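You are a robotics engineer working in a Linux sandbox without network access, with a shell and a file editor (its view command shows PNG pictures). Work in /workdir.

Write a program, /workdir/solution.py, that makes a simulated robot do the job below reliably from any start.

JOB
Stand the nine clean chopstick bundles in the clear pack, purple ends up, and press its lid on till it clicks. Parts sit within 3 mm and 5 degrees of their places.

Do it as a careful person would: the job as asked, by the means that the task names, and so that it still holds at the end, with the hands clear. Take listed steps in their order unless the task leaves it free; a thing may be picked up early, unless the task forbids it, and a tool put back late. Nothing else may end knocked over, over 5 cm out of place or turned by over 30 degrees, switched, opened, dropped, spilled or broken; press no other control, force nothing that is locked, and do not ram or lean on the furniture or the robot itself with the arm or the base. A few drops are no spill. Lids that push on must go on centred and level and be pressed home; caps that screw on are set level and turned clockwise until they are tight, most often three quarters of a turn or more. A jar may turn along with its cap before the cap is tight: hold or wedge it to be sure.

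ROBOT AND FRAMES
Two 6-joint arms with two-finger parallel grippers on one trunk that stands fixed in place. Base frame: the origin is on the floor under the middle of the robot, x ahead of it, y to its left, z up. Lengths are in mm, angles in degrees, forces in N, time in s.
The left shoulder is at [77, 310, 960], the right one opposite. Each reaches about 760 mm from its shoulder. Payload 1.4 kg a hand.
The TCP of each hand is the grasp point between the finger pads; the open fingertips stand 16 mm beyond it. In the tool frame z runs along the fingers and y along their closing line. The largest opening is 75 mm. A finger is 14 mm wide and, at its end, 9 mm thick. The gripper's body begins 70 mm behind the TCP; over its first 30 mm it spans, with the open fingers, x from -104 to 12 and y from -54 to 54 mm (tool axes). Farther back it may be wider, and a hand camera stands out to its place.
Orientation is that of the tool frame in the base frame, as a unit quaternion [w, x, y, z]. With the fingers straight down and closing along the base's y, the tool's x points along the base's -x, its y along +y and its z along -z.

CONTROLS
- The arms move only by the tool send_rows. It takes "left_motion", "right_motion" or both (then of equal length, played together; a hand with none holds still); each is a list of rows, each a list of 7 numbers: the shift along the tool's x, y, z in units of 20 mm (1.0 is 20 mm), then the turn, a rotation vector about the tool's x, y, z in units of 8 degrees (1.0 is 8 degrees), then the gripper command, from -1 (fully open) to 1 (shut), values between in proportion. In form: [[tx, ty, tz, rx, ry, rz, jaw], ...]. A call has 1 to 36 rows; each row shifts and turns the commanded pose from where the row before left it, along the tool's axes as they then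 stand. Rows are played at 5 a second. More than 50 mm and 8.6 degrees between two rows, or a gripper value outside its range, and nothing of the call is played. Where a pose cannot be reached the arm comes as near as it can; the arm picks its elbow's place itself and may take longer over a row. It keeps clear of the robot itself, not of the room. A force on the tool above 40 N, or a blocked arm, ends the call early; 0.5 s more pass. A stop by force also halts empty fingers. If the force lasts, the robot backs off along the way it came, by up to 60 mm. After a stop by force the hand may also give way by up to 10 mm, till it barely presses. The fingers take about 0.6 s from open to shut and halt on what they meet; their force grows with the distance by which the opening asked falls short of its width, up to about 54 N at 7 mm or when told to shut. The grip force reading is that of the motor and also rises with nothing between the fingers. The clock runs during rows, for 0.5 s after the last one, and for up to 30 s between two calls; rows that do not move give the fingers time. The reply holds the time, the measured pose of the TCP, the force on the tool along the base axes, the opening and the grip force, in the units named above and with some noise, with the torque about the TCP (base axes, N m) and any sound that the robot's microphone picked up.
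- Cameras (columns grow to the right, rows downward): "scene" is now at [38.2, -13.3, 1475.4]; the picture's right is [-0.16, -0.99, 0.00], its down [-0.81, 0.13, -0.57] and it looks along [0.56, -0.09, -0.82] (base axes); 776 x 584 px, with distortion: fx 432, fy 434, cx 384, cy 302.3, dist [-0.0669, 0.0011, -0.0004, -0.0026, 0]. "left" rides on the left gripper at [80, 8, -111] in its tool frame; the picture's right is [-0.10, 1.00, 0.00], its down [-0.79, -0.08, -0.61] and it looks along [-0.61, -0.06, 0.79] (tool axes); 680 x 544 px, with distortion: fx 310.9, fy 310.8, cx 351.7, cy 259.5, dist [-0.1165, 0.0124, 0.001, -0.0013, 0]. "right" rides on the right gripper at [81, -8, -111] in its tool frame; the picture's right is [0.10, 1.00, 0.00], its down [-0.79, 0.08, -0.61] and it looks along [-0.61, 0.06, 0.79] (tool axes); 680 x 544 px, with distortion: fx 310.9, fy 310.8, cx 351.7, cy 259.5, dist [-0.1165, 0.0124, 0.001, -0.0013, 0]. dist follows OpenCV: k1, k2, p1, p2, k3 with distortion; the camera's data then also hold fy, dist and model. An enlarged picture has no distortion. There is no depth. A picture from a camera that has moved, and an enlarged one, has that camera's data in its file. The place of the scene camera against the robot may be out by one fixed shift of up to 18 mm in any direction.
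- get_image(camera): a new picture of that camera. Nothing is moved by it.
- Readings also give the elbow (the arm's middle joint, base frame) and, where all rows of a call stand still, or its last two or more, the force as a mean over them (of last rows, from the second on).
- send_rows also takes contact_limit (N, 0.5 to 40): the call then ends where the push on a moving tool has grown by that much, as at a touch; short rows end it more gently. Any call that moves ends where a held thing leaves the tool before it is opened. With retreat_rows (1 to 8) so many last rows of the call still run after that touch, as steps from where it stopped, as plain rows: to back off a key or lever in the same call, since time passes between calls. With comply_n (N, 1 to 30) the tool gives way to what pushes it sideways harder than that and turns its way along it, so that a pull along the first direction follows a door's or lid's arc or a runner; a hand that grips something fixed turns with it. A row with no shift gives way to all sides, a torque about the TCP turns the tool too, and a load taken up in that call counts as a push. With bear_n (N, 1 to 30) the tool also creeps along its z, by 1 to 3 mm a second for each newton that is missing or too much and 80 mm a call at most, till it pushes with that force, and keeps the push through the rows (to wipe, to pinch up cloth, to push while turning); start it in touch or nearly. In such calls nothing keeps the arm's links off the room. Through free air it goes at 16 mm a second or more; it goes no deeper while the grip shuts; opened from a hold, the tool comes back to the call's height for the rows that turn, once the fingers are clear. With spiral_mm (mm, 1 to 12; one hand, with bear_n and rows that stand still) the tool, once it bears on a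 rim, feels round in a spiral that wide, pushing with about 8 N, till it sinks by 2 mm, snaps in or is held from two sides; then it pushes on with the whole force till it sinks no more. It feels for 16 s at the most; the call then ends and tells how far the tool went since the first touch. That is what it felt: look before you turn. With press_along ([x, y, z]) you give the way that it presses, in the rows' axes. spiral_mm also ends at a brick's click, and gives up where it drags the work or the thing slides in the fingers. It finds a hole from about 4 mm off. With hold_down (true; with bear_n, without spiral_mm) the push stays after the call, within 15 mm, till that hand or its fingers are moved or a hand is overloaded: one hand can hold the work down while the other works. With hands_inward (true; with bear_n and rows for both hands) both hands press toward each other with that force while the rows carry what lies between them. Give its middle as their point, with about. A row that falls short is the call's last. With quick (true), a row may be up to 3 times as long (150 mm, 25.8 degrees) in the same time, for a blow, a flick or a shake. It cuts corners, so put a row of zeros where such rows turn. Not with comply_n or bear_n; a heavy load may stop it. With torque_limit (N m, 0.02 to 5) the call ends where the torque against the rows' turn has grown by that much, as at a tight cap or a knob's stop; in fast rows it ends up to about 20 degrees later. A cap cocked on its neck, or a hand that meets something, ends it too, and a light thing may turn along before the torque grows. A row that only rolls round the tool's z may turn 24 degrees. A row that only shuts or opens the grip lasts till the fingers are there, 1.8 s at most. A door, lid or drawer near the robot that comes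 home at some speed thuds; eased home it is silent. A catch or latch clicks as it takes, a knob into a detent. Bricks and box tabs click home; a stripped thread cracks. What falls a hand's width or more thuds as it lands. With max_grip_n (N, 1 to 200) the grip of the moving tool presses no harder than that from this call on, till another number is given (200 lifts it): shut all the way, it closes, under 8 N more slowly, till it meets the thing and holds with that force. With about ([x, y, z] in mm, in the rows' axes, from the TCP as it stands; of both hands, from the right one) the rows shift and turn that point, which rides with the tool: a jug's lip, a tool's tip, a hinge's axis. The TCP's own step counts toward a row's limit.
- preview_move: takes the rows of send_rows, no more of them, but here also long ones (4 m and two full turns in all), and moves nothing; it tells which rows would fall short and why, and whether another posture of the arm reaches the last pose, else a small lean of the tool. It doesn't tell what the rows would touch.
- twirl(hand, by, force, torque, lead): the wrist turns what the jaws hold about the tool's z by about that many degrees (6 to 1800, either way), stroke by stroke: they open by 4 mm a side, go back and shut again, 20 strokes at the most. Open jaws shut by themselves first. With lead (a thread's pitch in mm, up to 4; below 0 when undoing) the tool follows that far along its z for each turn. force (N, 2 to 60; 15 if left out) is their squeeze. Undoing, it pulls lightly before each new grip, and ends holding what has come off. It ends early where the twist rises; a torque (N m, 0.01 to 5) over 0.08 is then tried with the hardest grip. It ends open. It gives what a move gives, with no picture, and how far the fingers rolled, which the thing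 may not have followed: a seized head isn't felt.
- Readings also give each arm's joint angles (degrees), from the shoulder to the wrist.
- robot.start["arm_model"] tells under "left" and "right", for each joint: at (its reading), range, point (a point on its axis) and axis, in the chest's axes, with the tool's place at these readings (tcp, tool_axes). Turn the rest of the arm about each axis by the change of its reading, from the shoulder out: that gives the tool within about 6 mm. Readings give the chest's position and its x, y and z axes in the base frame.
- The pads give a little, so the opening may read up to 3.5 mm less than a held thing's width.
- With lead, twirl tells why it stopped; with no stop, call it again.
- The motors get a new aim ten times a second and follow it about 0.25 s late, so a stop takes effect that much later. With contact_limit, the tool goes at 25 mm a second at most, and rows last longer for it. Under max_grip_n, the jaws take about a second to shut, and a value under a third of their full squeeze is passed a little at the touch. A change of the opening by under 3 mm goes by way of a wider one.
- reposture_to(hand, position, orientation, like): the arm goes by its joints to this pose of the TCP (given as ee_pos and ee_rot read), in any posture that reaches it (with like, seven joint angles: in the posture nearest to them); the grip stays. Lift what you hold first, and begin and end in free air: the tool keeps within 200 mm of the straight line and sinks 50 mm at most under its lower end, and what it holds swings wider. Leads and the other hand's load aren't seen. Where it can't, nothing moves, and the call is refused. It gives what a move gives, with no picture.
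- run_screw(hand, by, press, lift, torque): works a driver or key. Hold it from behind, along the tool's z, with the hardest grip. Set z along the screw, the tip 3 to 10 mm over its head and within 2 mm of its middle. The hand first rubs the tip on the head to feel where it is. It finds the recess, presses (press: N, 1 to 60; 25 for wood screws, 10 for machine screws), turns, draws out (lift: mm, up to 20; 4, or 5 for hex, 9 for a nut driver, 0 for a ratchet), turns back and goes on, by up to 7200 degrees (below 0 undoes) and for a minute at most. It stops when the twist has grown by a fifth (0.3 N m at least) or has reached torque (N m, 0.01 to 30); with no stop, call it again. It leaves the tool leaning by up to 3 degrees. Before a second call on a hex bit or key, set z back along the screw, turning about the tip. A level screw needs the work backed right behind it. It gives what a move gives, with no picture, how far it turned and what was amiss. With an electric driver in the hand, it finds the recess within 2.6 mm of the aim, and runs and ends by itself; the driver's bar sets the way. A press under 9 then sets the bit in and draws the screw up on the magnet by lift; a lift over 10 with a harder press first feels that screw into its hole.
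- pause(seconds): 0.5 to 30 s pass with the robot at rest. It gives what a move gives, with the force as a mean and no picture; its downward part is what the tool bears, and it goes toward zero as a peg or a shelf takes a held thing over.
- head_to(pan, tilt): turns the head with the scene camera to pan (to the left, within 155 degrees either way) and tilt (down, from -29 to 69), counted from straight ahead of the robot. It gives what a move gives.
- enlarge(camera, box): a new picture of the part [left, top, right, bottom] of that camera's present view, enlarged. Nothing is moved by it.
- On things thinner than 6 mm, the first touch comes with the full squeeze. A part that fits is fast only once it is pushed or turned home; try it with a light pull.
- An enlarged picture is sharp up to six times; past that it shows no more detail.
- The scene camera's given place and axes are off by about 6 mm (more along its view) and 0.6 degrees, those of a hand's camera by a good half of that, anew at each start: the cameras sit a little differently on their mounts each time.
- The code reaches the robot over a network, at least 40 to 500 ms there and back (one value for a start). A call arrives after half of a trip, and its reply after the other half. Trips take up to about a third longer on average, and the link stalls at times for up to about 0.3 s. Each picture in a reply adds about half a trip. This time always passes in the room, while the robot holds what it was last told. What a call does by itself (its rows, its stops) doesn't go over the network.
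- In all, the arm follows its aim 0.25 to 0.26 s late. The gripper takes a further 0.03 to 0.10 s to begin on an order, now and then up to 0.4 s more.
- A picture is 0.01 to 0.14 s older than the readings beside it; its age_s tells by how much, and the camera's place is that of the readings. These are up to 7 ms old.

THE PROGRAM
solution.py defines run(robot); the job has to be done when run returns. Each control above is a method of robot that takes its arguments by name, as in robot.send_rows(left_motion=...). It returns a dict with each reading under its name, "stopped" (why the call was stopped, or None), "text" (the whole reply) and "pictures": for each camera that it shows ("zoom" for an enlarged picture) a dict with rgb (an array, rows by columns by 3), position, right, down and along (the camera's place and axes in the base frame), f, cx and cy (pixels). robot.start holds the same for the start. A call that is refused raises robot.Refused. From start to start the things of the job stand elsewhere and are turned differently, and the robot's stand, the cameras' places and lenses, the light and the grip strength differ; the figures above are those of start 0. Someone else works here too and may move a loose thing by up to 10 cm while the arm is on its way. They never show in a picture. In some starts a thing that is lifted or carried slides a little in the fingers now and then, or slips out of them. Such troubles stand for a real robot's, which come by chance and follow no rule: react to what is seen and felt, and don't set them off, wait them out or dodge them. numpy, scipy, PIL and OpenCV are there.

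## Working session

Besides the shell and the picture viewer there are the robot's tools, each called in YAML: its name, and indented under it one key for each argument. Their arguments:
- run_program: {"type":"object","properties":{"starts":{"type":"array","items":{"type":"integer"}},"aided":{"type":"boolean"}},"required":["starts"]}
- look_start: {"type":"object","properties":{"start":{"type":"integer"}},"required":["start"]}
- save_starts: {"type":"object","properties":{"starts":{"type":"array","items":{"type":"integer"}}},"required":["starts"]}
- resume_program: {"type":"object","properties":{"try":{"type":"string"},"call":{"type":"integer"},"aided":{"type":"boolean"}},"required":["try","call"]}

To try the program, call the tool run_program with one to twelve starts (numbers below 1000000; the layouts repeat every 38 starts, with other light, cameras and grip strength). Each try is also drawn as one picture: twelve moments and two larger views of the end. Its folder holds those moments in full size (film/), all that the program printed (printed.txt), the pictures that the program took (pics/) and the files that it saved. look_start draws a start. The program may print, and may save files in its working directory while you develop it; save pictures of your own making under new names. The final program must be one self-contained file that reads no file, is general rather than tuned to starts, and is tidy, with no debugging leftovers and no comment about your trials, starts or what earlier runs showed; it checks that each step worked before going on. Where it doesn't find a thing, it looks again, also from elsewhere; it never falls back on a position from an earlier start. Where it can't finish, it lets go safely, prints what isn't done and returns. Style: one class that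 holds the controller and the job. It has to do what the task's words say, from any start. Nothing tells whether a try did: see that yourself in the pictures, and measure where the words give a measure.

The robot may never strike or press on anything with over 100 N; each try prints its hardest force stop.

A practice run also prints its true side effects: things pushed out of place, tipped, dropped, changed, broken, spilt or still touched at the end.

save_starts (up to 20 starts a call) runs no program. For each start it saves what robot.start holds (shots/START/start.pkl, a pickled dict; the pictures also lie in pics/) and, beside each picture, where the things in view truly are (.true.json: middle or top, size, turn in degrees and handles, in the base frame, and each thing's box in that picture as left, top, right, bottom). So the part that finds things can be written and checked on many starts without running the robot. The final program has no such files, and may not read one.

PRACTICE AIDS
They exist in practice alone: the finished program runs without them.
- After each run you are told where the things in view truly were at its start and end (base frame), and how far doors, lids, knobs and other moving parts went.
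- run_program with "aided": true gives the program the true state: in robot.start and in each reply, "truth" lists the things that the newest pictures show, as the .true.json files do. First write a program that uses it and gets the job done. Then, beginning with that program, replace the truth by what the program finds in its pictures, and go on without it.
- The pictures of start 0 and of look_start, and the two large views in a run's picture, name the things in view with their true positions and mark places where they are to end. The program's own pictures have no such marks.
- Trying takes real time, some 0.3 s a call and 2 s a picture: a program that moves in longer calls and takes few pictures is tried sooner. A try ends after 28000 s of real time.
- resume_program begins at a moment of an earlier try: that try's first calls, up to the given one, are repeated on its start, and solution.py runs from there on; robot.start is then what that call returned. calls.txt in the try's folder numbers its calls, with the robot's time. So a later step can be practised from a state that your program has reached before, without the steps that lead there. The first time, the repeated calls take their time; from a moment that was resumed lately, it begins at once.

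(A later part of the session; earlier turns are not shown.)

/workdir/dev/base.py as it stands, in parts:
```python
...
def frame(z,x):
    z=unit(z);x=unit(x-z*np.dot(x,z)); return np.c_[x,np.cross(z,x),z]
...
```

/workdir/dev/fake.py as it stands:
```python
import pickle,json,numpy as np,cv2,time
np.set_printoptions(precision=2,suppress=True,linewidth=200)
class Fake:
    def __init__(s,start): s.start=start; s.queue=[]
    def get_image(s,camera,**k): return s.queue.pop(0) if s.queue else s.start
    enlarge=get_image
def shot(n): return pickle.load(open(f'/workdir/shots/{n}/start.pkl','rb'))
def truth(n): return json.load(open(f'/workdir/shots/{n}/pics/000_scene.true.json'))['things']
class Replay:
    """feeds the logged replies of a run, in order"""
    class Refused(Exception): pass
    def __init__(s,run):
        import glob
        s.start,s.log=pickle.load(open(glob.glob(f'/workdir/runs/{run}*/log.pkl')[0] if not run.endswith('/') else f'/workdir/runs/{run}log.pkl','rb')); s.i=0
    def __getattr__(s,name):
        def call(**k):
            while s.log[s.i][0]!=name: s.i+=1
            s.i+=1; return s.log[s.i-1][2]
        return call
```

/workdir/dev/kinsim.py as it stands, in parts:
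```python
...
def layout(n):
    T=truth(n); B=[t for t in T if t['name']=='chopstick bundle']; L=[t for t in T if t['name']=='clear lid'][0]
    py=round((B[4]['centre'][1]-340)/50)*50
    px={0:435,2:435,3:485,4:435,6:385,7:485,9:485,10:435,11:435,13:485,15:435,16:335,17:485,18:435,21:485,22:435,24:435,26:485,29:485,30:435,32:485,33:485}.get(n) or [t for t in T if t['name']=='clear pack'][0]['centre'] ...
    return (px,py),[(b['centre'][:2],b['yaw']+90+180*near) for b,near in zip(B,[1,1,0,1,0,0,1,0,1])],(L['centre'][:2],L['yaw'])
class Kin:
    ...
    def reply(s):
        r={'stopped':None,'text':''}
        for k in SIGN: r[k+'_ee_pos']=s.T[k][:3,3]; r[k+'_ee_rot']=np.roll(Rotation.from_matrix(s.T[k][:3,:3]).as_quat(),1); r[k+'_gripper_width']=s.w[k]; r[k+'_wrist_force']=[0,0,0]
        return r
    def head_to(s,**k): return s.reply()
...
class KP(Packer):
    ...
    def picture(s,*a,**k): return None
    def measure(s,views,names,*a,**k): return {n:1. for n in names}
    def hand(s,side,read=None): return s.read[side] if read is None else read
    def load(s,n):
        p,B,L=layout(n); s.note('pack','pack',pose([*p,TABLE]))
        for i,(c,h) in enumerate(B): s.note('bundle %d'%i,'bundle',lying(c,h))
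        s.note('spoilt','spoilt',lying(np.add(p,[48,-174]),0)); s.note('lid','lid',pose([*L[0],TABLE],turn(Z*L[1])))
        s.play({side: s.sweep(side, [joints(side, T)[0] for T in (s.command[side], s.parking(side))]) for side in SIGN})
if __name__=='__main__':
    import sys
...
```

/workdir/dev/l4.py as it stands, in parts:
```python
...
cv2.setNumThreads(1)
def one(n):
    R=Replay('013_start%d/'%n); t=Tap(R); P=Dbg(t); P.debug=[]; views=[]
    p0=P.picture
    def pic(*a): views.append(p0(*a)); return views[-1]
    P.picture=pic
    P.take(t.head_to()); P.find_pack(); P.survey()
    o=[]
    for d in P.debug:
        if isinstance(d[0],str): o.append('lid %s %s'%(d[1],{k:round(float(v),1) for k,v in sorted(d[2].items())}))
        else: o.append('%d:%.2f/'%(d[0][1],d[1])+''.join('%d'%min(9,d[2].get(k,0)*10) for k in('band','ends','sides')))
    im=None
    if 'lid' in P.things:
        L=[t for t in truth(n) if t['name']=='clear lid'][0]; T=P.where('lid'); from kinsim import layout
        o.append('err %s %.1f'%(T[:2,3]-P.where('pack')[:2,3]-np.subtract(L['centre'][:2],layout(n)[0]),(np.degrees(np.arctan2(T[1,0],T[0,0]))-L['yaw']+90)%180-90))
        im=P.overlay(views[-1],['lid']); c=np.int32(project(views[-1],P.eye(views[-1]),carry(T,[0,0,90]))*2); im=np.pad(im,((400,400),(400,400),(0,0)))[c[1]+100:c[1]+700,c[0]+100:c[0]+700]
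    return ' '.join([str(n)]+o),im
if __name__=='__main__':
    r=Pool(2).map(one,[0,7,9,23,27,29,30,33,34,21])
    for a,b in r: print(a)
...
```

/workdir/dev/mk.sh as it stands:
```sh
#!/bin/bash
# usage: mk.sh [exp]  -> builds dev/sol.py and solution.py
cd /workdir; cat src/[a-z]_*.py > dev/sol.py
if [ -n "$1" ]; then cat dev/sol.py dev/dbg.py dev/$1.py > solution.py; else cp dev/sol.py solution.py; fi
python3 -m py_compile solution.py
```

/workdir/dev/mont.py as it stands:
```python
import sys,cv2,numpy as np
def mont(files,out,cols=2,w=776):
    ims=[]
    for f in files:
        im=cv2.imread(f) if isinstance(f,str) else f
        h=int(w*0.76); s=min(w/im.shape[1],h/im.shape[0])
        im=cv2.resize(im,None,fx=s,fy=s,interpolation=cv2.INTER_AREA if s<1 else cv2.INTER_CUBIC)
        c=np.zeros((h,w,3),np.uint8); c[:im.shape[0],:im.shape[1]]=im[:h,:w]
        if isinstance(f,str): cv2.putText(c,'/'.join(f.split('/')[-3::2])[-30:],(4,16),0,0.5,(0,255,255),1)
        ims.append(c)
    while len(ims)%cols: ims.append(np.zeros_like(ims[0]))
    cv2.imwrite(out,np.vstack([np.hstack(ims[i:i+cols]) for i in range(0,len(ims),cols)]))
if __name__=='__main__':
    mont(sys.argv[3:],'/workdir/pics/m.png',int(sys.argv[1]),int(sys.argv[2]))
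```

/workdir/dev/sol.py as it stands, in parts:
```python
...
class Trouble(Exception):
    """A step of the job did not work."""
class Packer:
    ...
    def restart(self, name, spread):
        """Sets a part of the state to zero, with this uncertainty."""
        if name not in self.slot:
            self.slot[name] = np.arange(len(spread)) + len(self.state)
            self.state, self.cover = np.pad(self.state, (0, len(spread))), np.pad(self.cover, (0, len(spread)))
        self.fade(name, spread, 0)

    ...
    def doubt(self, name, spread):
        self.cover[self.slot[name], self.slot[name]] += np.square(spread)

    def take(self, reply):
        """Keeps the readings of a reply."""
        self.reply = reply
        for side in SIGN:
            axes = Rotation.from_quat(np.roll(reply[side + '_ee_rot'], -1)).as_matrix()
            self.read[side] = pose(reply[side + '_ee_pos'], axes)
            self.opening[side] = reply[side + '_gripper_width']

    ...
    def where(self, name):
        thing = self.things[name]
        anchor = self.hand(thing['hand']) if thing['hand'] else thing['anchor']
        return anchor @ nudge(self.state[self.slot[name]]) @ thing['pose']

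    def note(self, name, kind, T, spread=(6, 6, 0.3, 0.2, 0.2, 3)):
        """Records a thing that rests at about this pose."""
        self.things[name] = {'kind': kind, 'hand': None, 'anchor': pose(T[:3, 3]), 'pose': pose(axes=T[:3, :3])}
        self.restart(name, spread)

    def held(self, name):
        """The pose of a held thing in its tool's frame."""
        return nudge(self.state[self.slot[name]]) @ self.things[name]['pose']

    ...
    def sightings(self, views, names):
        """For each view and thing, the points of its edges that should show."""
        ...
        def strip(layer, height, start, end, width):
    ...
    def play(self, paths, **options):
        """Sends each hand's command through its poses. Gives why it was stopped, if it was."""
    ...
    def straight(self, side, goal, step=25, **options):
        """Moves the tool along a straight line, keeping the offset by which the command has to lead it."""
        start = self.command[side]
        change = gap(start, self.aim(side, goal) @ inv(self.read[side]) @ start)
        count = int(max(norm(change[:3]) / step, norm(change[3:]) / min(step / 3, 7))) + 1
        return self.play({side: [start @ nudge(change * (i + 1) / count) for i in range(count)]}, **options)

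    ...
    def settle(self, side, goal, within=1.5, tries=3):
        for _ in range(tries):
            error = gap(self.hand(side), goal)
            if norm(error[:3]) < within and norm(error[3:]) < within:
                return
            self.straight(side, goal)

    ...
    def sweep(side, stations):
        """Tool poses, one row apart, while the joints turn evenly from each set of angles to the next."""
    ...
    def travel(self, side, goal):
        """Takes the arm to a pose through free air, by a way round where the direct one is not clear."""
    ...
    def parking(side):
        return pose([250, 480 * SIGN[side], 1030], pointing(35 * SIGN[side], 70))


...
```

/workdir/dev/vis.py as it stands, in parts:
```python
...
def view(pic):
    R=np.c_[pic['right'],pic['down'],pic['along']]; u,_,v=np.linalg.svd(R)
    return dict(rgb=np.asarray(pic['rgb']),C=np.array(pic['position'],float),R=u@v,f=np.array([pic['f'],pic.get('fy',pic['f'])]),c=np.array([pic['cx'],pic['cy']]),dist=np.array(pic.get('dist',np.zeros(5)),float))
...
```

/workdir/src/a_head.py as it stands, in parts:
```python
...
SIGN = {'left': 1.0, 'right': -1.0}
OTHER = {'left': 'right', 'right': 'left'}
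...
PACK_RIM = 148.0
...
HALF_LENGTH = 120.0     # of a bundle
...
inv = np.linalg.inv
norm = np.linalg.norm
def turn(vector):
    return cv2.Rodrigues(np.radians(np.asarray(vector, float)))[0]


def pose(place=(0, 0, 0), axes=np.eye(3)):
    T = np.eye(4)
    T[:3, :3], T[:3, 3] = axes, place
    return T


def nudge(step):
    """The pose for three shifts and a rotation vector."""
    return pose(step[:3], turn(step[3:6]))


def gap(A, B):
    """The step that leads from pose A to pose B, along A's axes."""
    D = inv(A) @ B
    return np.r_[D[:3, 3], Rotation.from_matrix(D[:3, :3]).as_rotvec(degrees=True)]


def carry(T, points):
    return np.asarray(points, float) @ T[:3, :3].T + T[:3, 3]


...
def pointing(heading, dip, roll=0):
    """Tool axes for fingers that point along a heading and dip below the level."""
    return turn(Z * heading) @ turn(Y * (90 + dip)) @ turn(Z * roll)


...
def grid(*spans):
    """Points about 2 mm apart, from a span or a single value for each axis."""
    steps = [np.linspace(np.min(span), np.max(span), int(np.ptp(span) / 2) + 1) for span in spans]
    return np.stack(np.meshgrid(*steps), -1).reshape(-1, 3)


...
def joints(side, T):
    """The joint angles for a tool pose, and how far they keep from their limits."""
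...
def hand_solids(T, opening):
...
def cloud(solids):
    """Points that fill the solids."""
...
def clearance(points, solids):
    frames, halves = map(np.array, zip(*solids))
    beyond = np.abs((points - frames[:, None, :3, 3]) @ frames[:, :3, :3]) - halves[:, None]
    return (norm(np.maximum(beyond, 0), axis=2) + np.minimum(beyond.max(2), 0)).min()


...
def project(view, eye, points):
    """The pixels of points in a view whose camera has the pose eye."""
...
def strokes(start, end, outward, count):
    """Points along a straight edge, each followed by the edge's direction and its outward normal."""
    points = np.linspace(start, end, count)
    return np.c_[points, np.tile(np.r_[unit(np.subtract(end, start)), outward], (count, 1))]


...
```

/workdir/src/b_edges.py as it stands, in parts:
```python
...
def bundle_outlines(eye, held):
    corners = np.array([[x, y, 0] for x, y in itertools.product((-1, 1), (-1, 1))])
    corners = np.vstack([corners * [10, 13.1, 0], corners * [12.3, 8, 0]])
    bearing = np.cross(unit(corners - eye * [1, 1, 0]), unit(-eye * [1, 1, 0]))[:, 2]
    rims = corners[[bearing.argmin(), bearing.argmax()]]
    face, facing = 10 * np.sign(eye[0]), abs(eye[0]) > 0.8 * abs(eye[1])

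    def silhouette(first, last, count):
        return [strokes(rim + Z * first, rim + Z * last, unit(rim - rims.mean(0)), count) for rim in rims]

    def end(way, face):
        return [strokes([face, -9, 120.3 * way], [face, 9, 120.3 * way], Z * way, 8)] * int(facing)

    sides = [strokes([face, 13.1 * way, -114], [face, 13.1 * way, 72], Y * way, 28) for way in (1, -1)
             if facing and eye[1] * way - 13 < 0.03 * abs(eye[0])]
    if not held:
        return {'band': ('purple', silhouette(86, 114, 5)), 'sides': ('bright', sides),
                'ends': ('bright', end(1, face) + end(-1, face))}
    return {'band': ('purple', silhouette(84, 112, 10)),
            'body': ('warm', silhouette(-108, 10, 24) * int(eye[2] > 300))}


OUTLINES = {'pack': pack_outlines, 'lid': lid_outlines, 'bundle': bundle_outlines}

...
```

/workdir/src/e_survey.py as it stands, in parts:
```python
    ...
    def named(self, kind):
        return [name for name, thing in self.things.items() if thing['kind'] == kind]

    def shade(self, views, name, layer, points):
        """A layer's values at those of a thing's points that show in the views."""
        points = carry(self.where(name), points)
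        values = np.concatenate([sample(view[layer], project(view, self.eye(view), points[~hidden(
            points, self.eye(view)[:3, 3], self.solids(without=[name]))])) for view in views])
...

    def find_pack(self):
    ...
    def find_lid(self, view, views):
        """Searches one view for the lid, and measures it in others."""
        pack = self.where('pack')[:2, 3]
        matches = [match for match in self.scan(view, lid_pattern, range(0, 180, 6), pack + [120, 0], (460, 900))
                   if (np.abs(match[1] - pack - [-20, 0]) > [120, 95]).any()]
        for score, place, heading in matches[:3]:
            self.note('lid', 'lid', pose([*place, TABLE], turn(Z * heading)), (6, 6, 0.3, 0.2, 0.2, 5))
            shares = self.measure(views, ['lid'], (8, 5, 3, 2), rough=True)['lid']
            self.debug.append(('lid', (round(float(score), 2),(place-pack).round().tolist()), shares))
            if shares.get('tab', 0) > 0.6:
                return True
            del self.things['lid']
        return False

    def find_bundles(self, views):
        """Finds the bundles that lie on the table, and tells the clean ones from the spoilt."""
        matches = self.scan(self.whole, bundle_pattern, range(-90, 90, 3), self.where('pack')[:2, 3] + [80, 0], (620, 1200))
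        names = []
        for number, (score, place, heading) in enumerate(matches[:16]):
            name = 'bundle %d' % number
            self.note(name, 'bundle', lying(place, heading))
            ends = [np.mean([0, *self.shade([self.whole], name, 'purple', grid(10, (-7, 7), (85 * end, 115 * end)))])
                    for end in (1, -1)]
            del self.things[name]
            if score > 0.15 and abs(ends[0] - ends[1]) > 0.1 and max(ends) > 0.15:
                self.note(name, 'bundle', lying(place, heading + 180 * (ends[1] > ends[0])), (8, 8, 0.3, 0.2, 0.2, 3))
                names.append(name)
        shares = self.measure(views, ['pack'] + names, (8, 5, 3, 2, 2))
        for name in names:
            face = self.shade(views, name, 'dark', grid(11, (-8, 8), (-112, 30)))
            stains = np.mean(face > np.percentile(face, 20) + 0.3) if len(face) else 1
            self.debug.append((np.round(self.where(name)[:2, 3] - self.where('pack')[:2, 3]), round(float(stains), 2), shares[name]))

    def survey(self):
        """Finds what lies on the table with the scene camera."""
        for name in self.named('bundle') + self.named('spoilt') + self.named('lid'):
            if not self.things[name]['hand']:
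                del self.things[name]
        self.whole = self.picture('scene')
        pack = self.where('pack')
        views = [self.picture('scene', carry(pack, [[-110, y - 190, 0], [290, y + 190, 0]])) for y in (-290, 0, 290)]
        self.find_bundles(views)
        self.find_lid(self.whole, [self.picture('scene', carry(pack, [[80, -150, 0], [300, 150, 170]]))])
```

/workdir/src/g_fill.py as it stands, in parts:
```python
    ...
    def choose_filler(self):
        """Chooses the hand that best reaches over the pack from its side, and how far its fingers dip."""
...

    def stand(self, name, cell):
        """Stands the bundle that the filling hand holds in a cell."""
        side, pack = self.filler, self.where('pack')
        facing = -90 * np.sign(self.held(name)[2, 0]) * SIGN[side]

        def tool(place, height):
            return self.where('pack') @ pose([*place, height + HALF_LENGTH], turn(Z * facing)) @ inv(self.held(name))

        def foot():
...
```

```bash
cd /workdir; python3 - <<'E'
s=open('src/e_survey.py').read()
a=s.index("        for name in names:\n            face =")
b=s.index("    def survey(self):")
s=s[:a]+'''        for name in names:
            face = self.shade(views, name, 'dark', grid(11, (-8, 8), (-112, 30)))
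            stains = np.mean(face > np.percentile(face, 20) + 0.3) if len(face) else 1
            sides, band = shares[name].get('sides', 0), shares[name].get('band', 0.5)
            if sides < 0.25:
                del self.things[name]
            elif 4 * stains > sides + band / 2 - 0.5:
                self.things[name]['kind'] = 'spoilt'

'''+s[b:]
s=s.replace("""            self.debug.append(('lid', (round(float(score), 2),(place-pack).round().tolist()), shares))
            if shares.get('tab', 0) > 0.6:""","""            if shares.get('tab', 0) > 0.55:""")
s=s.replace("for score, place, heading in matches[:3]:\n            self.note('lid'","for score, place, heading in matches[:5]:\n            self.note('lid'")
open('src/e_survey.py','w').write(s)

s=open('src/b_edges.py').read()
a=s.index("    return {'band': ('purple', silhouette(84, 112, 10)),")
b=s.index("OUTLINES =")
s=s[:a]+'''    flank = 12.5 * np.sign(eye[1])
    cuff = [strokes([12.3 * np.sign(eye[0]), -9, 80], [12.3 * np.sign(eye[0]), 9, 80], -Z, 8) if facing
            else strokes([-10, flank, 80], [10, flank, 80], -Z, 8)]
    return {'band': ('purple', silhouette(84, 112, 10)), 'cuff': ('purple', cuff),
            'top': ('purple', end(1, face if eye[2] < HALF_LENGTH else -face)),
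            'body': ('warm', silhouette(-112, -10, 24) * int(eye[2] > 300)),
            'foot': ('warm', end(-1, face) * int(eye[2] > 300))}


'''+s[b:]
open('src/b_edges.py','w').write(s)
E
cat > src/f_pick.py <<'E'

    # ------------------------------------------------------------------ picking up and handing over

    def resting(self):
        return [name for name, thing in self.things.items() if not thing['hand'] and thing['kind'] in OUTLINES]

    def vantages(self, side, target, headings, dips, distances):
        """Reachable, free tool poses from which the hand's camera sees the target ahead of its fingers."""
        room = self.room(side)
        for distance, heading, dip in itertools.product(distances, headings, dips):
            eye = target - pointing(heading, dip)[:, 2] * distance
            T = pose(eye, pointing(heading, dip + 14)) @ pose(-self.lens[side][:3, 3])
            if joints(side, T)[1] > 6 and room(T) > 35:
                yield T

    def calibrate(self, side):
        """Learns how far off an arm reads, from its camera's views of the things on the table."""
        target = carry(self.where('pack'), [30, 150 * SIGN[side], 30])
        for headings, dips in (((-15, -30), (65, 55, 45)), ((-70, -55), (50, 40))):
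            for T in itertools.islice(self.vantages(side, target, np.multiply(headings, SIGN[side]), dips, (340, 300)), 1):
                self.travel(side, T)
                self.measure([self.picture(side)], self.resting(), (8, 5, 3, 2), rough=True)
        self.travel(side, self.parking(side))

    def attach(self, name, side, grip):
        """Records that a hand has shut on a thing at about this grip; the pads have centred it."""
        slip = gap(pose(), inv(self.hand(side)) @ self.where(name) @ grip) * [1, 0, 1, 0, 1, 0]
        self.things[name].update(hand=side, pose=nudge(slip) @ inv(grip))
        self.restart(name, [2, 0.5, 2, 0.4, 2, 0.4])

    def bundle_grip(self, name):
        """The hand, and its pose in the bundle's frame, that takes a lying bundle most easily."""
        T, choices = self.where(name), []
        for side, way, along, tilt, lean in itertools.product(
                SIGN, (1, -1), range(-100, 101, 20), (0, 10, 20, 28, 36), (0, 7, -7, 14, -14)):
            grip = pose([8, 0, along], turn(Z * lean) @ np.c_[way * Z, way * Y, -X] @ turn(Y * -tilt))
            margin = min(joints(side, pose(Z * up) @ T @ grip)[1] for up in (0, 60))
            if margin > 4:
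                passes = 2 if side == self.filler else 1 if along < 45 else 3
                choices.append((8 * passes + abs(along) / 10 + tilt / 5 + abs(lean) + 200 / margin, side, grip))
        rooms = {side: self.room(side, [name, OTHER[side]] + self.named('bundle') + self.named('spoilt'), 38)
                 for side in SIGN}
        for wanted in (16, 8, 3):
            for cost, side, grip in sorted(choices, key=lambda choice: choice[0]):
                if all(rooms[side](pose(Z * up) @ T @ grip) > wanted for up in (0, 30, 60)):
                    return side, grip
        raise Trouble('no hand reaches a bundle')

    def pick(self, name):
        side, grip = self.bundle_grip(name)
        self.jaw[side] = 0.0
        self.travel(side, pose(Z * 60) @ self.where(name) @ grip)
        self.doubt(name, [2, 2, 0, 0, 0, 1])
        shares = self.measure([self.picture(side)], self.resting())[name]
        if min(shares.values(), default=0) < 0.4:
            raise Trouble('a bundle is not where it was')
        goal = self.where(name) @ grip
        self.straight(side, pose(Z * 30) @ goal, 10)
        self.settle(side, pose(Z * 26) @ goal)
        self.straight(side, goal, 8)
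        self.settle(side, goal, 3, 1)
        self.grip(side, 0)
        self.attach(name, side, grip)
        self.straight(side, pose(Z * 60) @ goal)

    def next_grips(self, name):
        """The grips with which the other hand can take a bundle; by the purple end, if that hand is to stand it."""
        giver, tool = self.things[name]['hand'], inv(self.held(name))
        along = tool[2, 3]
        if giver != self.filler and along < 50:
            grips = [pose(Z * 102, np.c_[-Z, np.cross(way, -Z), way] @ turn(Y * self.tilt)) for way in (Y, -Y)]
        else:
            grips = [pose(Z * (along - 70 if along > -35 else along + 70), np.c_[end, np.cross(way, end), way])
                     for end in (Z, -Z) for way in (X, -X, Y, -Y)]
        return [grip for grip in grips if clearance(cloud(hand_solids(grip, 60)), hand_solids(tool, 26)) > 12]

    def meeting(self, giver, held, grips):
        """A pose high over the table, and one of the grips, at which one hand can take a thing from the other."""
        pack = self.where('pack')[:3, 3]

        def ease(step, grip):
            T = nudge(step)
            tools = {giver: T @ inv(held), OTHER[giver]: T @ grip}
            margins = [joints(side, tool @ pose(Z * back))[1] for side, tool in tools.items() for back in (0, -55)]
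            points = np.vstack([carry(T, [Z * 120, Z * -120])]
                               + [carry(tool, [[-100, 0, -85], [85, 0, -111], [-44, 0, -170]]) for tool in tools.values()])
            apart = carry(tools['left'], [-44, 0, -166])[1] - carry(tools['right'], [-44, 0, -166])[1]
            return (min(*margins, 25, (points[:, 2].min() - 1030) / 2, (step[0] - pack[0] + 110) / 3, (apart - 170) / 3)
                    - abs(step[1]) / 50)

        places = self.random.uniform([360, -60, 1080], [500, 60, 1220], (4000, 3))
        turns = Rotation.random(4000, random_state=self.random).as_rotvec(degrees=True)
        results = []
        for step, grip in sorted(zip(np.c_[places, turns], itertools.cycle(grips)), key=lambda seed: ease(*seed))[-6:]:
            best = ease(step, grip)
            for change in self.random.normal(size=(200, 6)) * [8, 8, 8, 4, 4, 4]:
                value = ease(step + change, grip)
                if value > best:
                    best, step = value, step + change
            results.append((best, step, grip))
        best, step, grip = max(results, key=lambda result: result[0])
        self.debug.append(('meet', round(best), step.round()))
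        return nudge(step), grip

    def find_in_hand(self, name, views):
        """Measures how a held thing sits in the fingers."""
        self.doubt(name, [3, 0, 3, 0, 2.5, 0])
        return self.measure(views, [name], (6, 4, 3, 2), rough=True)[name]

    def hand_over(self, name):
        """Passes a bundle to the other hand."""
        giver = self.things[name]['hand']
        taker = OTHER[giver]
        T, grip = self.meeting(giver, self.held(name), self.next_grips(name))
        self.travel(giver, T @ inv(self.held(name)))
        zoom = self.picture('scene', carry(self.where(name), grid((-30, 30), (-30, 30), (60, 140))))
        self.jaw[taker] = -0.6
        self.travel(taker, self.where(name) @ grip @ pose(Z * -55))
        self.find_in_hand(name, [self.picture(taker), zoom])
        goal = self.where(name) @ grip
        self.straight(taker, goal, 12)
        self.settle(taker, goal, 3)
        self.grip(taker, 0)
        self.grip(giver, 55)
        self.attach(name, taker, grip)
        self.straight(giver, self.hand(giver) @ pose(Z * -55))
        self.travel(giver, self.parking(giver))
E
python3 - <<'E'
s=open('/workdir/src/g_fill.py').read()
a=s.index("    def stand(self")
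s=s[:a]+'''    def upright(self, name, place, lean=(0, 0)):
        """The tool's pose when its bundle's foot is at a place in the pack's frame, and the top leans by x and y."""
        side = self.things[name]['hand']
        facing = 180 * (self.held(name)[2, 1] * SIGN[side] > 0)
        axes = turn([-lean[1], lean[0], 0]) @ turn(Z * facing)
        return self.where('pack') @ pose(place, axes) @ pose(Z * HALF_LENGTH) @ inv(self.held(name))

    def foot(self, name):
        """Where a bundle's white end is, in the pack's frame."""
        return carry(inv(self.where('pack')) @ self.where(name), Z * -HALF_LENGTH)

    def present(self, name, cell):
        """Holds the bundle upright beside the pack and measures it."""
        side = self.filler
        beside = self.upright(name, [cell[0] - 6, 92 * SIGN[side], PACK_RIM + 22])
        self.travel(side, beside)
        zoom = self.picture('scene', carry(self.where(name), [Z * -150, Z * 140]))
        return self.find_in_hand(name, [self.picture(side), zoom])
'''
open('/workdir/src/g_fill.py','w').write(s)
E
cat > dev/dbg.py <<'E'


import pickle, time
np.set_printoptions(precision=1, suppress=True, linewidth=200)
class Tap:
    """records every call"""
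    def __init__(s, robot): s.robot=robot; s.start=robot.start; s.Refused=robot.Refused; s.n=0; s.log=[]; s.truth=robot.start.get('truth')
    def __getattr__(s, name):
        def call(**k):
            r=getattr(s.robot,name)(**k); s.n+=1; s.log.append((name,k,r))
            if r.get('truth'): s.truth=r['truth']
            return r
        return call
    def save(s): pickle.dump((s.start,s.log),open('log.pkl','wb'))
class Dbg(Packer):
    debug=[]; notes=[]; shots=0
    def say(self,*a): self.notes.append(' '.join([str(self.robot.n)]+[str(x) for x in a]))
    def flush(self): open('notes.txt','w').write('\n'.join(self.notes)+'\n')
    def picture(self,camera,around=None):
        v=super().picture(camera,around); v['rgb']=np.asarray(list(self.robot.log[-1][2]['pictures'].values())[0]['rgb']); v['n']=self.robot.n; return v
    def measure(self,views,names,*a,**k):
        before={n:self.where(n) for n in names}
        r=super().measure(views,names,*a,**k)
        f=lambda d:' '.join('%s%d'%(k[:2],min(9,v*10)) for k,v in sorted(d.items()))
        if len(names)==1: self.say('measure',[v['camera'] for v in views],names[0],f(r[names[0]]),'moved',gap(before[names[0]],self.where(names[0])))
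        else: self.say('measure',[v['camera'] for v in views],'|'.join(n[-2:].strip()+':'+''.join('%d'%min(9,v*10) for k,v in sorted(r[n].items())) for n in names))
        for v in views: cv2.imwrite('o_%03d.jpg'%v['n'],self.overlay(v,names))
        return r
    def overlay(self,view,names,file=None,k=2):
        im=cv2.resize(view['rgb'][...,::-1].copy(),None,fx=k,fy=k,interpolation=cv2.INTER_CUBIC)
        for s in self.sightings([view],names):
            for p in project(view,s['eye'],s['points']):
                cv2.circle(im,tuple(np.int32((p*k+(k-1)/2)*16).tolist()),36,(0,0,255) if s['is_line'] else (0,170,0),-1,cv2.LINE_AA,4)
        if file: cv2.imwrite(file,im)
        return im
E
cat > dev/exp_e.py <<'E'
def trial(P,name,cell,off,lean,drag):
    side=P.filler; s=SIGN[side]; f=np.array([-1,s]); L=f*lean
    def go(v,step=3):
        n=int(norm(v)/step)+1; c=P.command[side]; w=P.where('pack')[:3,:3]@np.array(v,float)
        return P.play({side:[pose(w*(i+1)/n)@c for i in range(n)]})
    aim=np.add(cell,off)-f*(3.5 if lean else 0)
    P.straight(side,P.upright(name,[*aim,154],L),8)
    o=[]
    for h in (148,143,138):
        e=aim-P.foot(name)[:2]; go([*(0.8*e),-5])
    o.append(P.foot(name)-[*cell,0])
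    go([0,0,121-P.foot(name)[2]]); o.append(P.foot(name)-[*cell,0]); F=P.reply[side+'_wrist_force']
    if drag: go([*(f*drag),-4]); o.append(P.foot(name)-[*cell,0])
    go([0,0,-14]); o.append(P.foot(name)-[*cell,0])
    P.say('trial',off,lean,drag,*o,F,P.reply[side+'_wrist_force'])
    go([*(-f*drag),10],5); go([0,0,160-P.foot(name)[2]],8)
def run(robot):
    t=Tap(robot); P=Dbg(t)
    try:
        P.play({side: P.sweep(side, [joints(side, T)[0] for T in (P.command[side], P.parking(side))]) for side in SIGN})
        P.take(t.head_to(pan=-5, tilt=58))
        P.find_pack(); P.survey(); P.choose_filler()
        for side in SIGN: P.calibrate(side)
        pack=P.where('pack'); s=SIGN[P.filler]
        name=min(P.named('bundle'),key=lambda n:abs(P.where(n)[1,3]-pack[1,3]-115*s))
        P.pick(name)
        while P.things[name]['hand']!=P.filler or inv(P.held(name))[2,3]<85: P.hand_over(name)
        P.present(name,(0,0)); P.say('foot',P.foot(name),P.where(name)[:3,3]-P.where('pack')[:3,3],t.truth)
        P.straight(P.filler,P.upright(name,[0,0,165]),12)
        z=P.picture('scene',carry(P.where(name),[Z*-150,Z*140])); P.find_in_hand(name,[z])
        for off in [(0,0),(3,0),(-3,0),(0,3),(0,-3),(6,0),(-6,0),(0,6),(0,-6)]: trial(P,name,(0,0),off,0,0)
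        z=P.picture('scene',carry(P.where(name),[Z*-150,Z*140])); P.find_in_hand(name,[z])
        for off in [(0,0),(3,-3),(-3,3),(3,3),(-3,-3),(6,-6),(-5,5)]: trial(P,name,(0,0),off,6,12)
        z=P.picture('scene',carry(P.where(name),[Z*-150,Z*140])); P.find_in_hand(name,[z])
    except Trouble as e: print('TROUBLE',e)
    finally: P.say(*P.debug); P.flush(); t.save()
E
dev/mk.sh exp_e; cd dev; python3 - <<'E'
s=open('kinsim.py').read()
s=s.replace("def measure(s,views,names,*a,**k): return {n:1. for n in names}","def measure(s,views,names,*a,**k): return {n:dict(sides=1.,ends=1.,band=1.,tab=1.,cuff=1.,body=1.,foot=1.) for n in names}")
a=s.index("if __name__")
s=s[:a]+'''def one(n):
        R=Kin(n); P=KP(R); P.load(n); P.choose_filler(); s=SIGN[P.filler]; t=time.time(); P.debug.clear(); hands=''
        try:
            for side in SIGN: P.calibrate(side)
            for name,cell in zip(sorted(P.named('bundle'),key=lambda b:abs(P.where(b)[1,3]-P.where('pack')[1,3]-20*s)),itertools.product((31,0,-31),(-31*s,0,31*s))):
                P.pick(name); hands+=' '+P.things[name]['hand'][0]+'%d'%inv(P.held(name))[2,3]
                P.hand_over(name)
                while P.things[name]['hand']!=P.filler or inv(P.held(name))[2,3]<85: P.hand_over(name); hands+='+'
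                P.present(name,cell); P.straight(P.filler,P.upright(name,[*cell,160],(-6,6*s)));P.straight(P.filler,P.upright(name,[*cell,44]))
                P.things[name].update(hand=None,kind='standing'); P.note(name,'standing',P.where('pack')@pose([*cell,132]))
                P.straight(P.filler, pose(Z * 40) @ P.hand(P.filler) @ pose(Z * -30)); P.travel(P.filler,P.parking(P.filler))
        except Trouble as e: print('TROUBLE',name,e)
        print(n,layout(n)[0],P.filler,P.tilt,hands,'low',round(R.low),'rows',R.rows,R.calls,'%.0fs'%(time.time()-t),[d[1] for d in P.debug if isinstance(d,tuple) and d[0]=='meet'],flush=True)
if __name__=='__main__':
    import sys
    from multiprocessing import Pool
    Pool(2).map(one,list(map(int,sys.argv[1:])),1)
'''
open('kinsim.py','w').write(s)
E
OMP_NUM_THREADS=1 OPENBLAS_NUM_THREADS=1 python3 kinsim.py 0 21 27 9
```

```text
0 (435, -50) left 8  l40+ r-39 l20+ l0+ r0 l0+ r0 l0+ r39 low 7 rows 1832 205 75s [16, 16, 25, 15, 18, 13, 18, 15, 17, 20, 25, 15, 25, 12]
9 (485, 50) right 8  r19+ l0 l100++ r39+ l-20 r-19+ l20 l-40 r39+ low 7 rows 1818 211 75s [25, 18, 12, 14, 14, 25, 15, 16, 25, 13, 25, 15, 25, 15, 16]multiprocessing.pool.RemoteTraceback: 
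"""
Traceback (most recent call last):
  File "/workdir/dev/kinsim.py", line 40, in one
    P.hand_over(name)
    ~~~~~~~~~~~^^^^^^
  File "/workdir/dev/sol.py", line 823, in hand_over
    T, grip = self.meeting(giver, self.held(name), self.next_grips(name))
              ~~~~~~~~~~~~^^^^^^^^^^^^^^^^^^^^^^^^^^^^^^^^^^^^^^^^^^^^^^^
  File "/workdir/dev/sol.py", line 810, in meeting
    best, step, grip = max(results, key=lambda result: result[0])
                       ~~~^^^^^^^^^^^^^^^^^^^^^^^^^^^^^^^^^^^^^^^
ValueError: max() iterable argument is empty
"""

The above exception was the direct cause of the following exception:

Traceback (most recent call last):
  File "/workdir/dev/kinsim.py", line 50, in <module>
    Pool(2).map(one,list(map(int,sys.argv[1:])),1)
    ~~~~~~~~~~~^^^^^^^^^^^^^^^^^^^^^^^^^^^^^^^^^^^
ValueError: max() iterable argument is empty
```

```bash
cd /workdir; python3 - <<'E'
s=open('src/f_pick.py').read()
a=s.index("        along = tool[2, 3]\n"); b=s.index("    def meeting(")
s=s[:a]+'''        choices = [[pose(Z * 102, np.c_[-Z, np.cross(way, -Z), way] @ turn(Y * self.tilt)) for way in (Y, -Y)
                    if giver != self.filler]]
        for along in (0, -30, 25, -60, -90):
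            choices.append([pose(Z * along, np.c_[end, np.cross(way, end), way])
                            for end in (Z, -Z) for way in (X, -X, Y, -Y)])
        for grips in choices:
            grips = [grip for grip in grips if abs(grip[2, 3] - tool[2, 3]) > 55
                     and clearance(cloud(hand_solids(grip, 60)), hand_solids(tool, 26)) > 14]
            if grips:
                return grips
        raise Trouble('the other hand finds no grip')

'''+s[b:]
open('src/f_pick.py','w').write(s)
E
dev/mk.sh exp_e; cd dev; export OMP_NUM_THREADS=1 OPENBLAS_NUM_THREADS=1; python3 kinsim.py 21 27 33 1
```

```text
21 (485, -100) left 5  r0++ r-40 l80+ l-80+ r40 l19+ r-60 l0+ r40 low 6 rows 1822 212 72s [25, 15, 18, 25, 13, 25, 12, 15, 14, 25, 17, 25, 15, 17, 12]
27 (335.0, -50) left 8  r-40++ l-59+ l0+ l0+ r0 l0+ r0 l0+ r0 low 4 rows 2019 220 107s [25, 16, 17, 21, 17, 16, 17, 18, 19, 17, 20, 17, 25, 19, 17, 15]
33 (485, -150) left 2  r0++ r0 l100+ l-79+ r79++ l60+ r-40 l-39+++ r100++ low 6 rows 2271 255 122s [25, 14, 25, 25, 25, 17, 14, 15, 15, 16, 17, 13, 14, 25, 13, 15, 15, 14, 25, 16, 15]
1 (385.0, -150) left 8  r0++ r-19 r40 l0+ r0 l0+ r0 l0+ r20 low 5 rows 1787 205 100s [25, 20, 25, 25, 15, 18, 20, 15, 17, 18, 25, 19, 25, 14]
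```

run_program:
  starts: [0]
  aided: true

```text
start 0: the program ran to its end; ended at 319 s after 188 calls; force stops 0; side effects: bundle is still touched; picture: runs/014_start0/film.png
truly, at the start (base frame, mm): chopstick bundle middle [479.0, 67.0, 752.0], turned -88.0 degrees; chopstick bundle middle [498.0, 123.0, 752.0], turned -91.0 degrees; chopstick bundle middle [476.0, 175.0, 752.0], turned -93.0 degrees; chopstick bundle middle [483.0, 236.0, 752.0], turned -91.0 degrees; chopstick bundle middle [465.0, 284.0, 752.0], turned -91.0 degrees; chopstick bundle middle [514.0, -170.0, 752.0], turned -86.0 degrees; chopstick bundle middle [497.0, -280.0, 752.0], turned -89.0 degrees; chopstick bundle middle [460.0, -338.0, 752.0], turned -91.0 degrees; chopstick bundle middle [549.0, -400.0, 752.0], turned -94.0 degrees; clear lid middle [590.0, -42.0, 822.0], turned -27.0 degrees; yellow chopstick rest middle [370.0, -505.0, 748.0], turned 5.0 degrees; scrap tray middle [385.0, 545.0, 752.0], turned -90.0 degrees; blue chopstick rest middle [370.0, -575.0, 748.0], turned -6.0 degrees; thumb nut middle [510.0, 425.0, 747.0], turned -90.0 degrees; thumb nut middle [510.0, 475.0, 747.0], turned -90.0 degrees; element cover middle [470.0, 600.0, 747.0], turned -90.0 degrees
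truly, at the end (base frame, mm): chopstick bundle middle [422.0, -34.0, 1009.0], turned 89.0 degrees; chopstick bundle middle [498.0, 123.0, 752.0], turned -91.0 degrees; chopstick bundle middle [476.0, 175.0, 752.0], turned -93.0 degrees; chopstick bundle middle [483.0, 236.0, 752.0], turned -91.0 degrees; chopstick bundle middle [465.0, 284.0, 752.0], turned -91.0 degrees; chopstick bundle middle [514.0, -170.0, 752.0], turned -86.0 degrees; chopstick bundle middle [497.0, -280.0, 752.0], turned -89.0 degrees; chopstick bundle middle [460.0, -338.0, 752.0], turned -91.0 degrees; chopstick bundle middle [549.0, -400.0, 752.0], turned -94.0 degrees; clear lid middle [590.0, -42.0, 822.0], turned -27.0 degrees; clear pack middle [434.0, -49.0, 818.0], turned -90.0 degrees; yellow chopstick rest middle [370.0, -505.0, 748.0], turned 5.0 degrees; blue chopstick rest middle [370.0, -575.0, 748.0], turned -6.0 degrees; spoilt bundle middle [483.0, -224.0, 752.0], turned -89.0 degrees; green chopstick middle [550.0, -489.0, 758.0], turned 0.0 degrees; red chopstick middle [550.0, -517.0, 758.0], turned 0.0 degrees
```

```bash
cd /workdir/runs/014_start0; cut -c1-330 notes.txt; ls *.jpg; cd ../../dev; python3 mont.py 3 620 $(ls ../runs/014_start0/o_*.jpg | tail -9)
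```

```text
4 measure ['scene'] pack gr9 moved [ 9.6 -3.2 -0.   0.   0.  -0.1]
8 measure ['scene', 'scene', 'scene'] ck:9|0:999|1:999|2:999|3:999|4:999|5:195|6:999|7:999|8:999|9:999
9 measure ['scene'] lid fa9 ne5 ta8 moved [ 1.8 -0.1 -0.  -0.1 -0.  -2.4]
11 measure ['left'] ck:9|0:599|1:99|2:999|3:9|4:9|6:299|7:|8:5|9:999|id:984
13 measure ['left'] ck:8|0:999|1:99|2:999|3:|4:|6:599|7:|8:|9:|id:995
16 measure ['right'] ck:9|0:59|1:6|2:59|3:399|4:99|6:|7:979|8:999|9:|id:950
18 measure ['right'] ck:9|0:|1:|2:|3:999|4:799|6:|7:|8:78|9:|id:694
21 measure ['left'] ck:9|0:989|1:499|2:999|3:|4:|6:659|7:|8:|9:98|id:
30 measure ['right', 'scene'] bundle 2 ba9 moved [ 0.6 -0.4  0.2  0.1  1.8  0. ]
40 measure ['left', 'scene'] bundle 2 ba7 cu8 to8 moved [-6.8 -3.6  6.5  0.9 -0.9 -0.5]
49 measure ['left', 'scene'] bundle 2 ba9 bo9 cu8 fo9 to9 moved [-6.  -0.1  0.5 -1.7  1.2  0.7]
49 foot [ -2.5 101.1 161.2] [ -1.5  96.2 281.1] [{'name': 'chopstick bundle', 'centre': [435.0, 46.0, 1023.0], 'size': [26.0, 25.0, 240.0], 'yaw': 91.0, 'tilt': 2, 'foot_top_z': [902.0, 1143.0]}, {'name': 'chopstick bundle', 'centre': [498.0, 123.0, 752.0], 'size': [26.0, 25.0, 240.0], 'yaw': -91.0, 'tilt': 90, 'foot_top_z': [74
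51 measure ['scene'] bundle 2 bo8 cu9 fo0 to9 moved [ 0.3 -1.3 -2.4 -0.1 -0.  -0.1]
57 trial (0, 0) 0 0 [  0.8  -0.9 139. ] [  1.9  -1.5 125.3] [  1.3  -0.9 113. ] [0.1, -0.9, -1.1] [0.5, -1.4, 0.6]
65 trial (3, 0) 0 0 [  4.1  -0.9 155. ] [  3.8   0.2 122.2] [  4.3   0.2 107.5] [-0.3, -0.7, -0.2] [0.1, 0.7, -0.2]
73 trial (-3, 0) 0 0 [ -3.2   0.6 146.7] [ -1.7  -0.9 127.7] [ -0.5  -0.8 116. ] [0.5, -0.4, 0.1] [-0.8, -0.1, 0.1]
81 trial (0, 3) 0 0 [ -0.4   3.4 147. ] [ -0.1   4.6 125.8] [  1.8   3.8 114.6] [-0.9, -0.6, -0.9] [0.9, -0.5, 0.1]
89 trial (0, -3) 0 0 [  0.4  -3.5 146.7] [  3.3  -5.5 130.4] [  7.6 -11.6 129.7] [0.2, 0.2, 1.0] [0.1, 0.5, 5.0]
97 trial (6, 0) 0 0 [  6.1   0.6 150.1] [  6.2   0.5 120.5] [  6.7   0.7 108.7] [0.2, -1.0, -0.1] [0.1, -0.2, 0.1]
105 trial (-6, 0) 0 0 [ -6.6   0.1 148.6] [ -3.5  -2.2 130.7] [ -1.5  -3.2 116.6] [0.3, 0.9, 1.5] [1.5, 0.4, 0.3]
113 trial (0, 6) 0 0 [  0.2   5.7 155.3] [  2.6   4.1 122.6] [  3.1   4.5 109.2] [-0.3, -0.8, -0.1] [0.2, -0.8, 0.3]
121 trial (0, -6) 0 0 [ -0.5  -6.8 144.8] [  3.   -9.4 130.3] [  5.8 -15.  130.1] [0.1, -0.4, 1.8] [0.5, 0.6, 4.9]
124 measure ['scene'] bundle 2 bo6 cu9 moved [ 0.2 -0.1 -2.8 -0.1  0.  -0. ]
131 trial (0, 0) 6 12 [  4.   -3.5 145.7] [  5.7  -4.5 127.7] [  0.5   5.4 120. ] [  2.8   4.6 114.7] [0.4, 0.8, 0.1] [-0.7, -1.0, 0.6]
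140 trial (3, -3) 6 12 [  7.   -7.4 155. ] [ 11.1 -10.5 128.3] [ 10.1  -4.9 127.9] [ 12.2  -6.6 127.5] [0.0, 0.5, 1.3] [-0.1, 0.6, 4.3]
149 trial (-3, 3) 6 12 [  1.1  -1.8 149. ] [  2.2  -2.2 126.4] [ -0.7   7.3 121.3] [  1.8   6.6 117.1] [0.1, -0.3, -0.3] [1.0, -1.0, 0.6]
158 trial (3, 3) 6 12 [  6.7  -1.2 153. ] [  7.3  -0.2 122. ] [  1.9   6.3 115.8] [  3.3   5.8 111.4] [-0.7, 0.6, -0.6] [0.5, -0.3, 1.3]
167 trial (-3, -3) 6 12 [  0.9  -7.8 148.6] [  3.9  -9.  128.2] [  0.9  -4.5 128. ] [  2.5  -6.4 127.2] [1.0, 0.0, 0.2] [-0.7, 0.8, 3.4]
176 trial (6, -6) 6 12 [ 10.2  -9.4 154.2] [ 14.7 -12.  128.5] [ 13.   -6.6 128.3] [ 14.4  -8.2 127.5] [0.8, 1.8, 1.6] [-0.6, 1.5, 5.4]
185 trial (-5, 5) 6 12 [ -1.    1.1 144.7] [  0.3   0.6 128.9] [  0.1   8.6 123.9] [  1.3   7.7 119.8] [0.6, -0.1, 0.5] [-0.2, -0.4, 0.2]
188 measure ['scene'] bundle 2 ba9 bo7 cu9 to9 moved [ 0.5 -0.8 -0.2  0.   0.  -0.1]
188 ('meet', 16, array([ 379.,   14., 1217.,   89.,  108.,   30.])) ('meet', 17, array([ 443.,   58., 1175., -137.,  -13.,  -20.]))
o_004.jpg
o_006.jpg
o_007.jpg
o_008.jpg
o_009.jpg
o_011.jpg
o_013.jpg
o_016.jpg
o_018.jpg
o_021.jpg
o_028.jpg
o_030.jpg
o_038.jpg
o_040.jpg
o_048.jpg
o_049.jpg
o_051.jpg
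o_124.jpg
o_188.jpg
```

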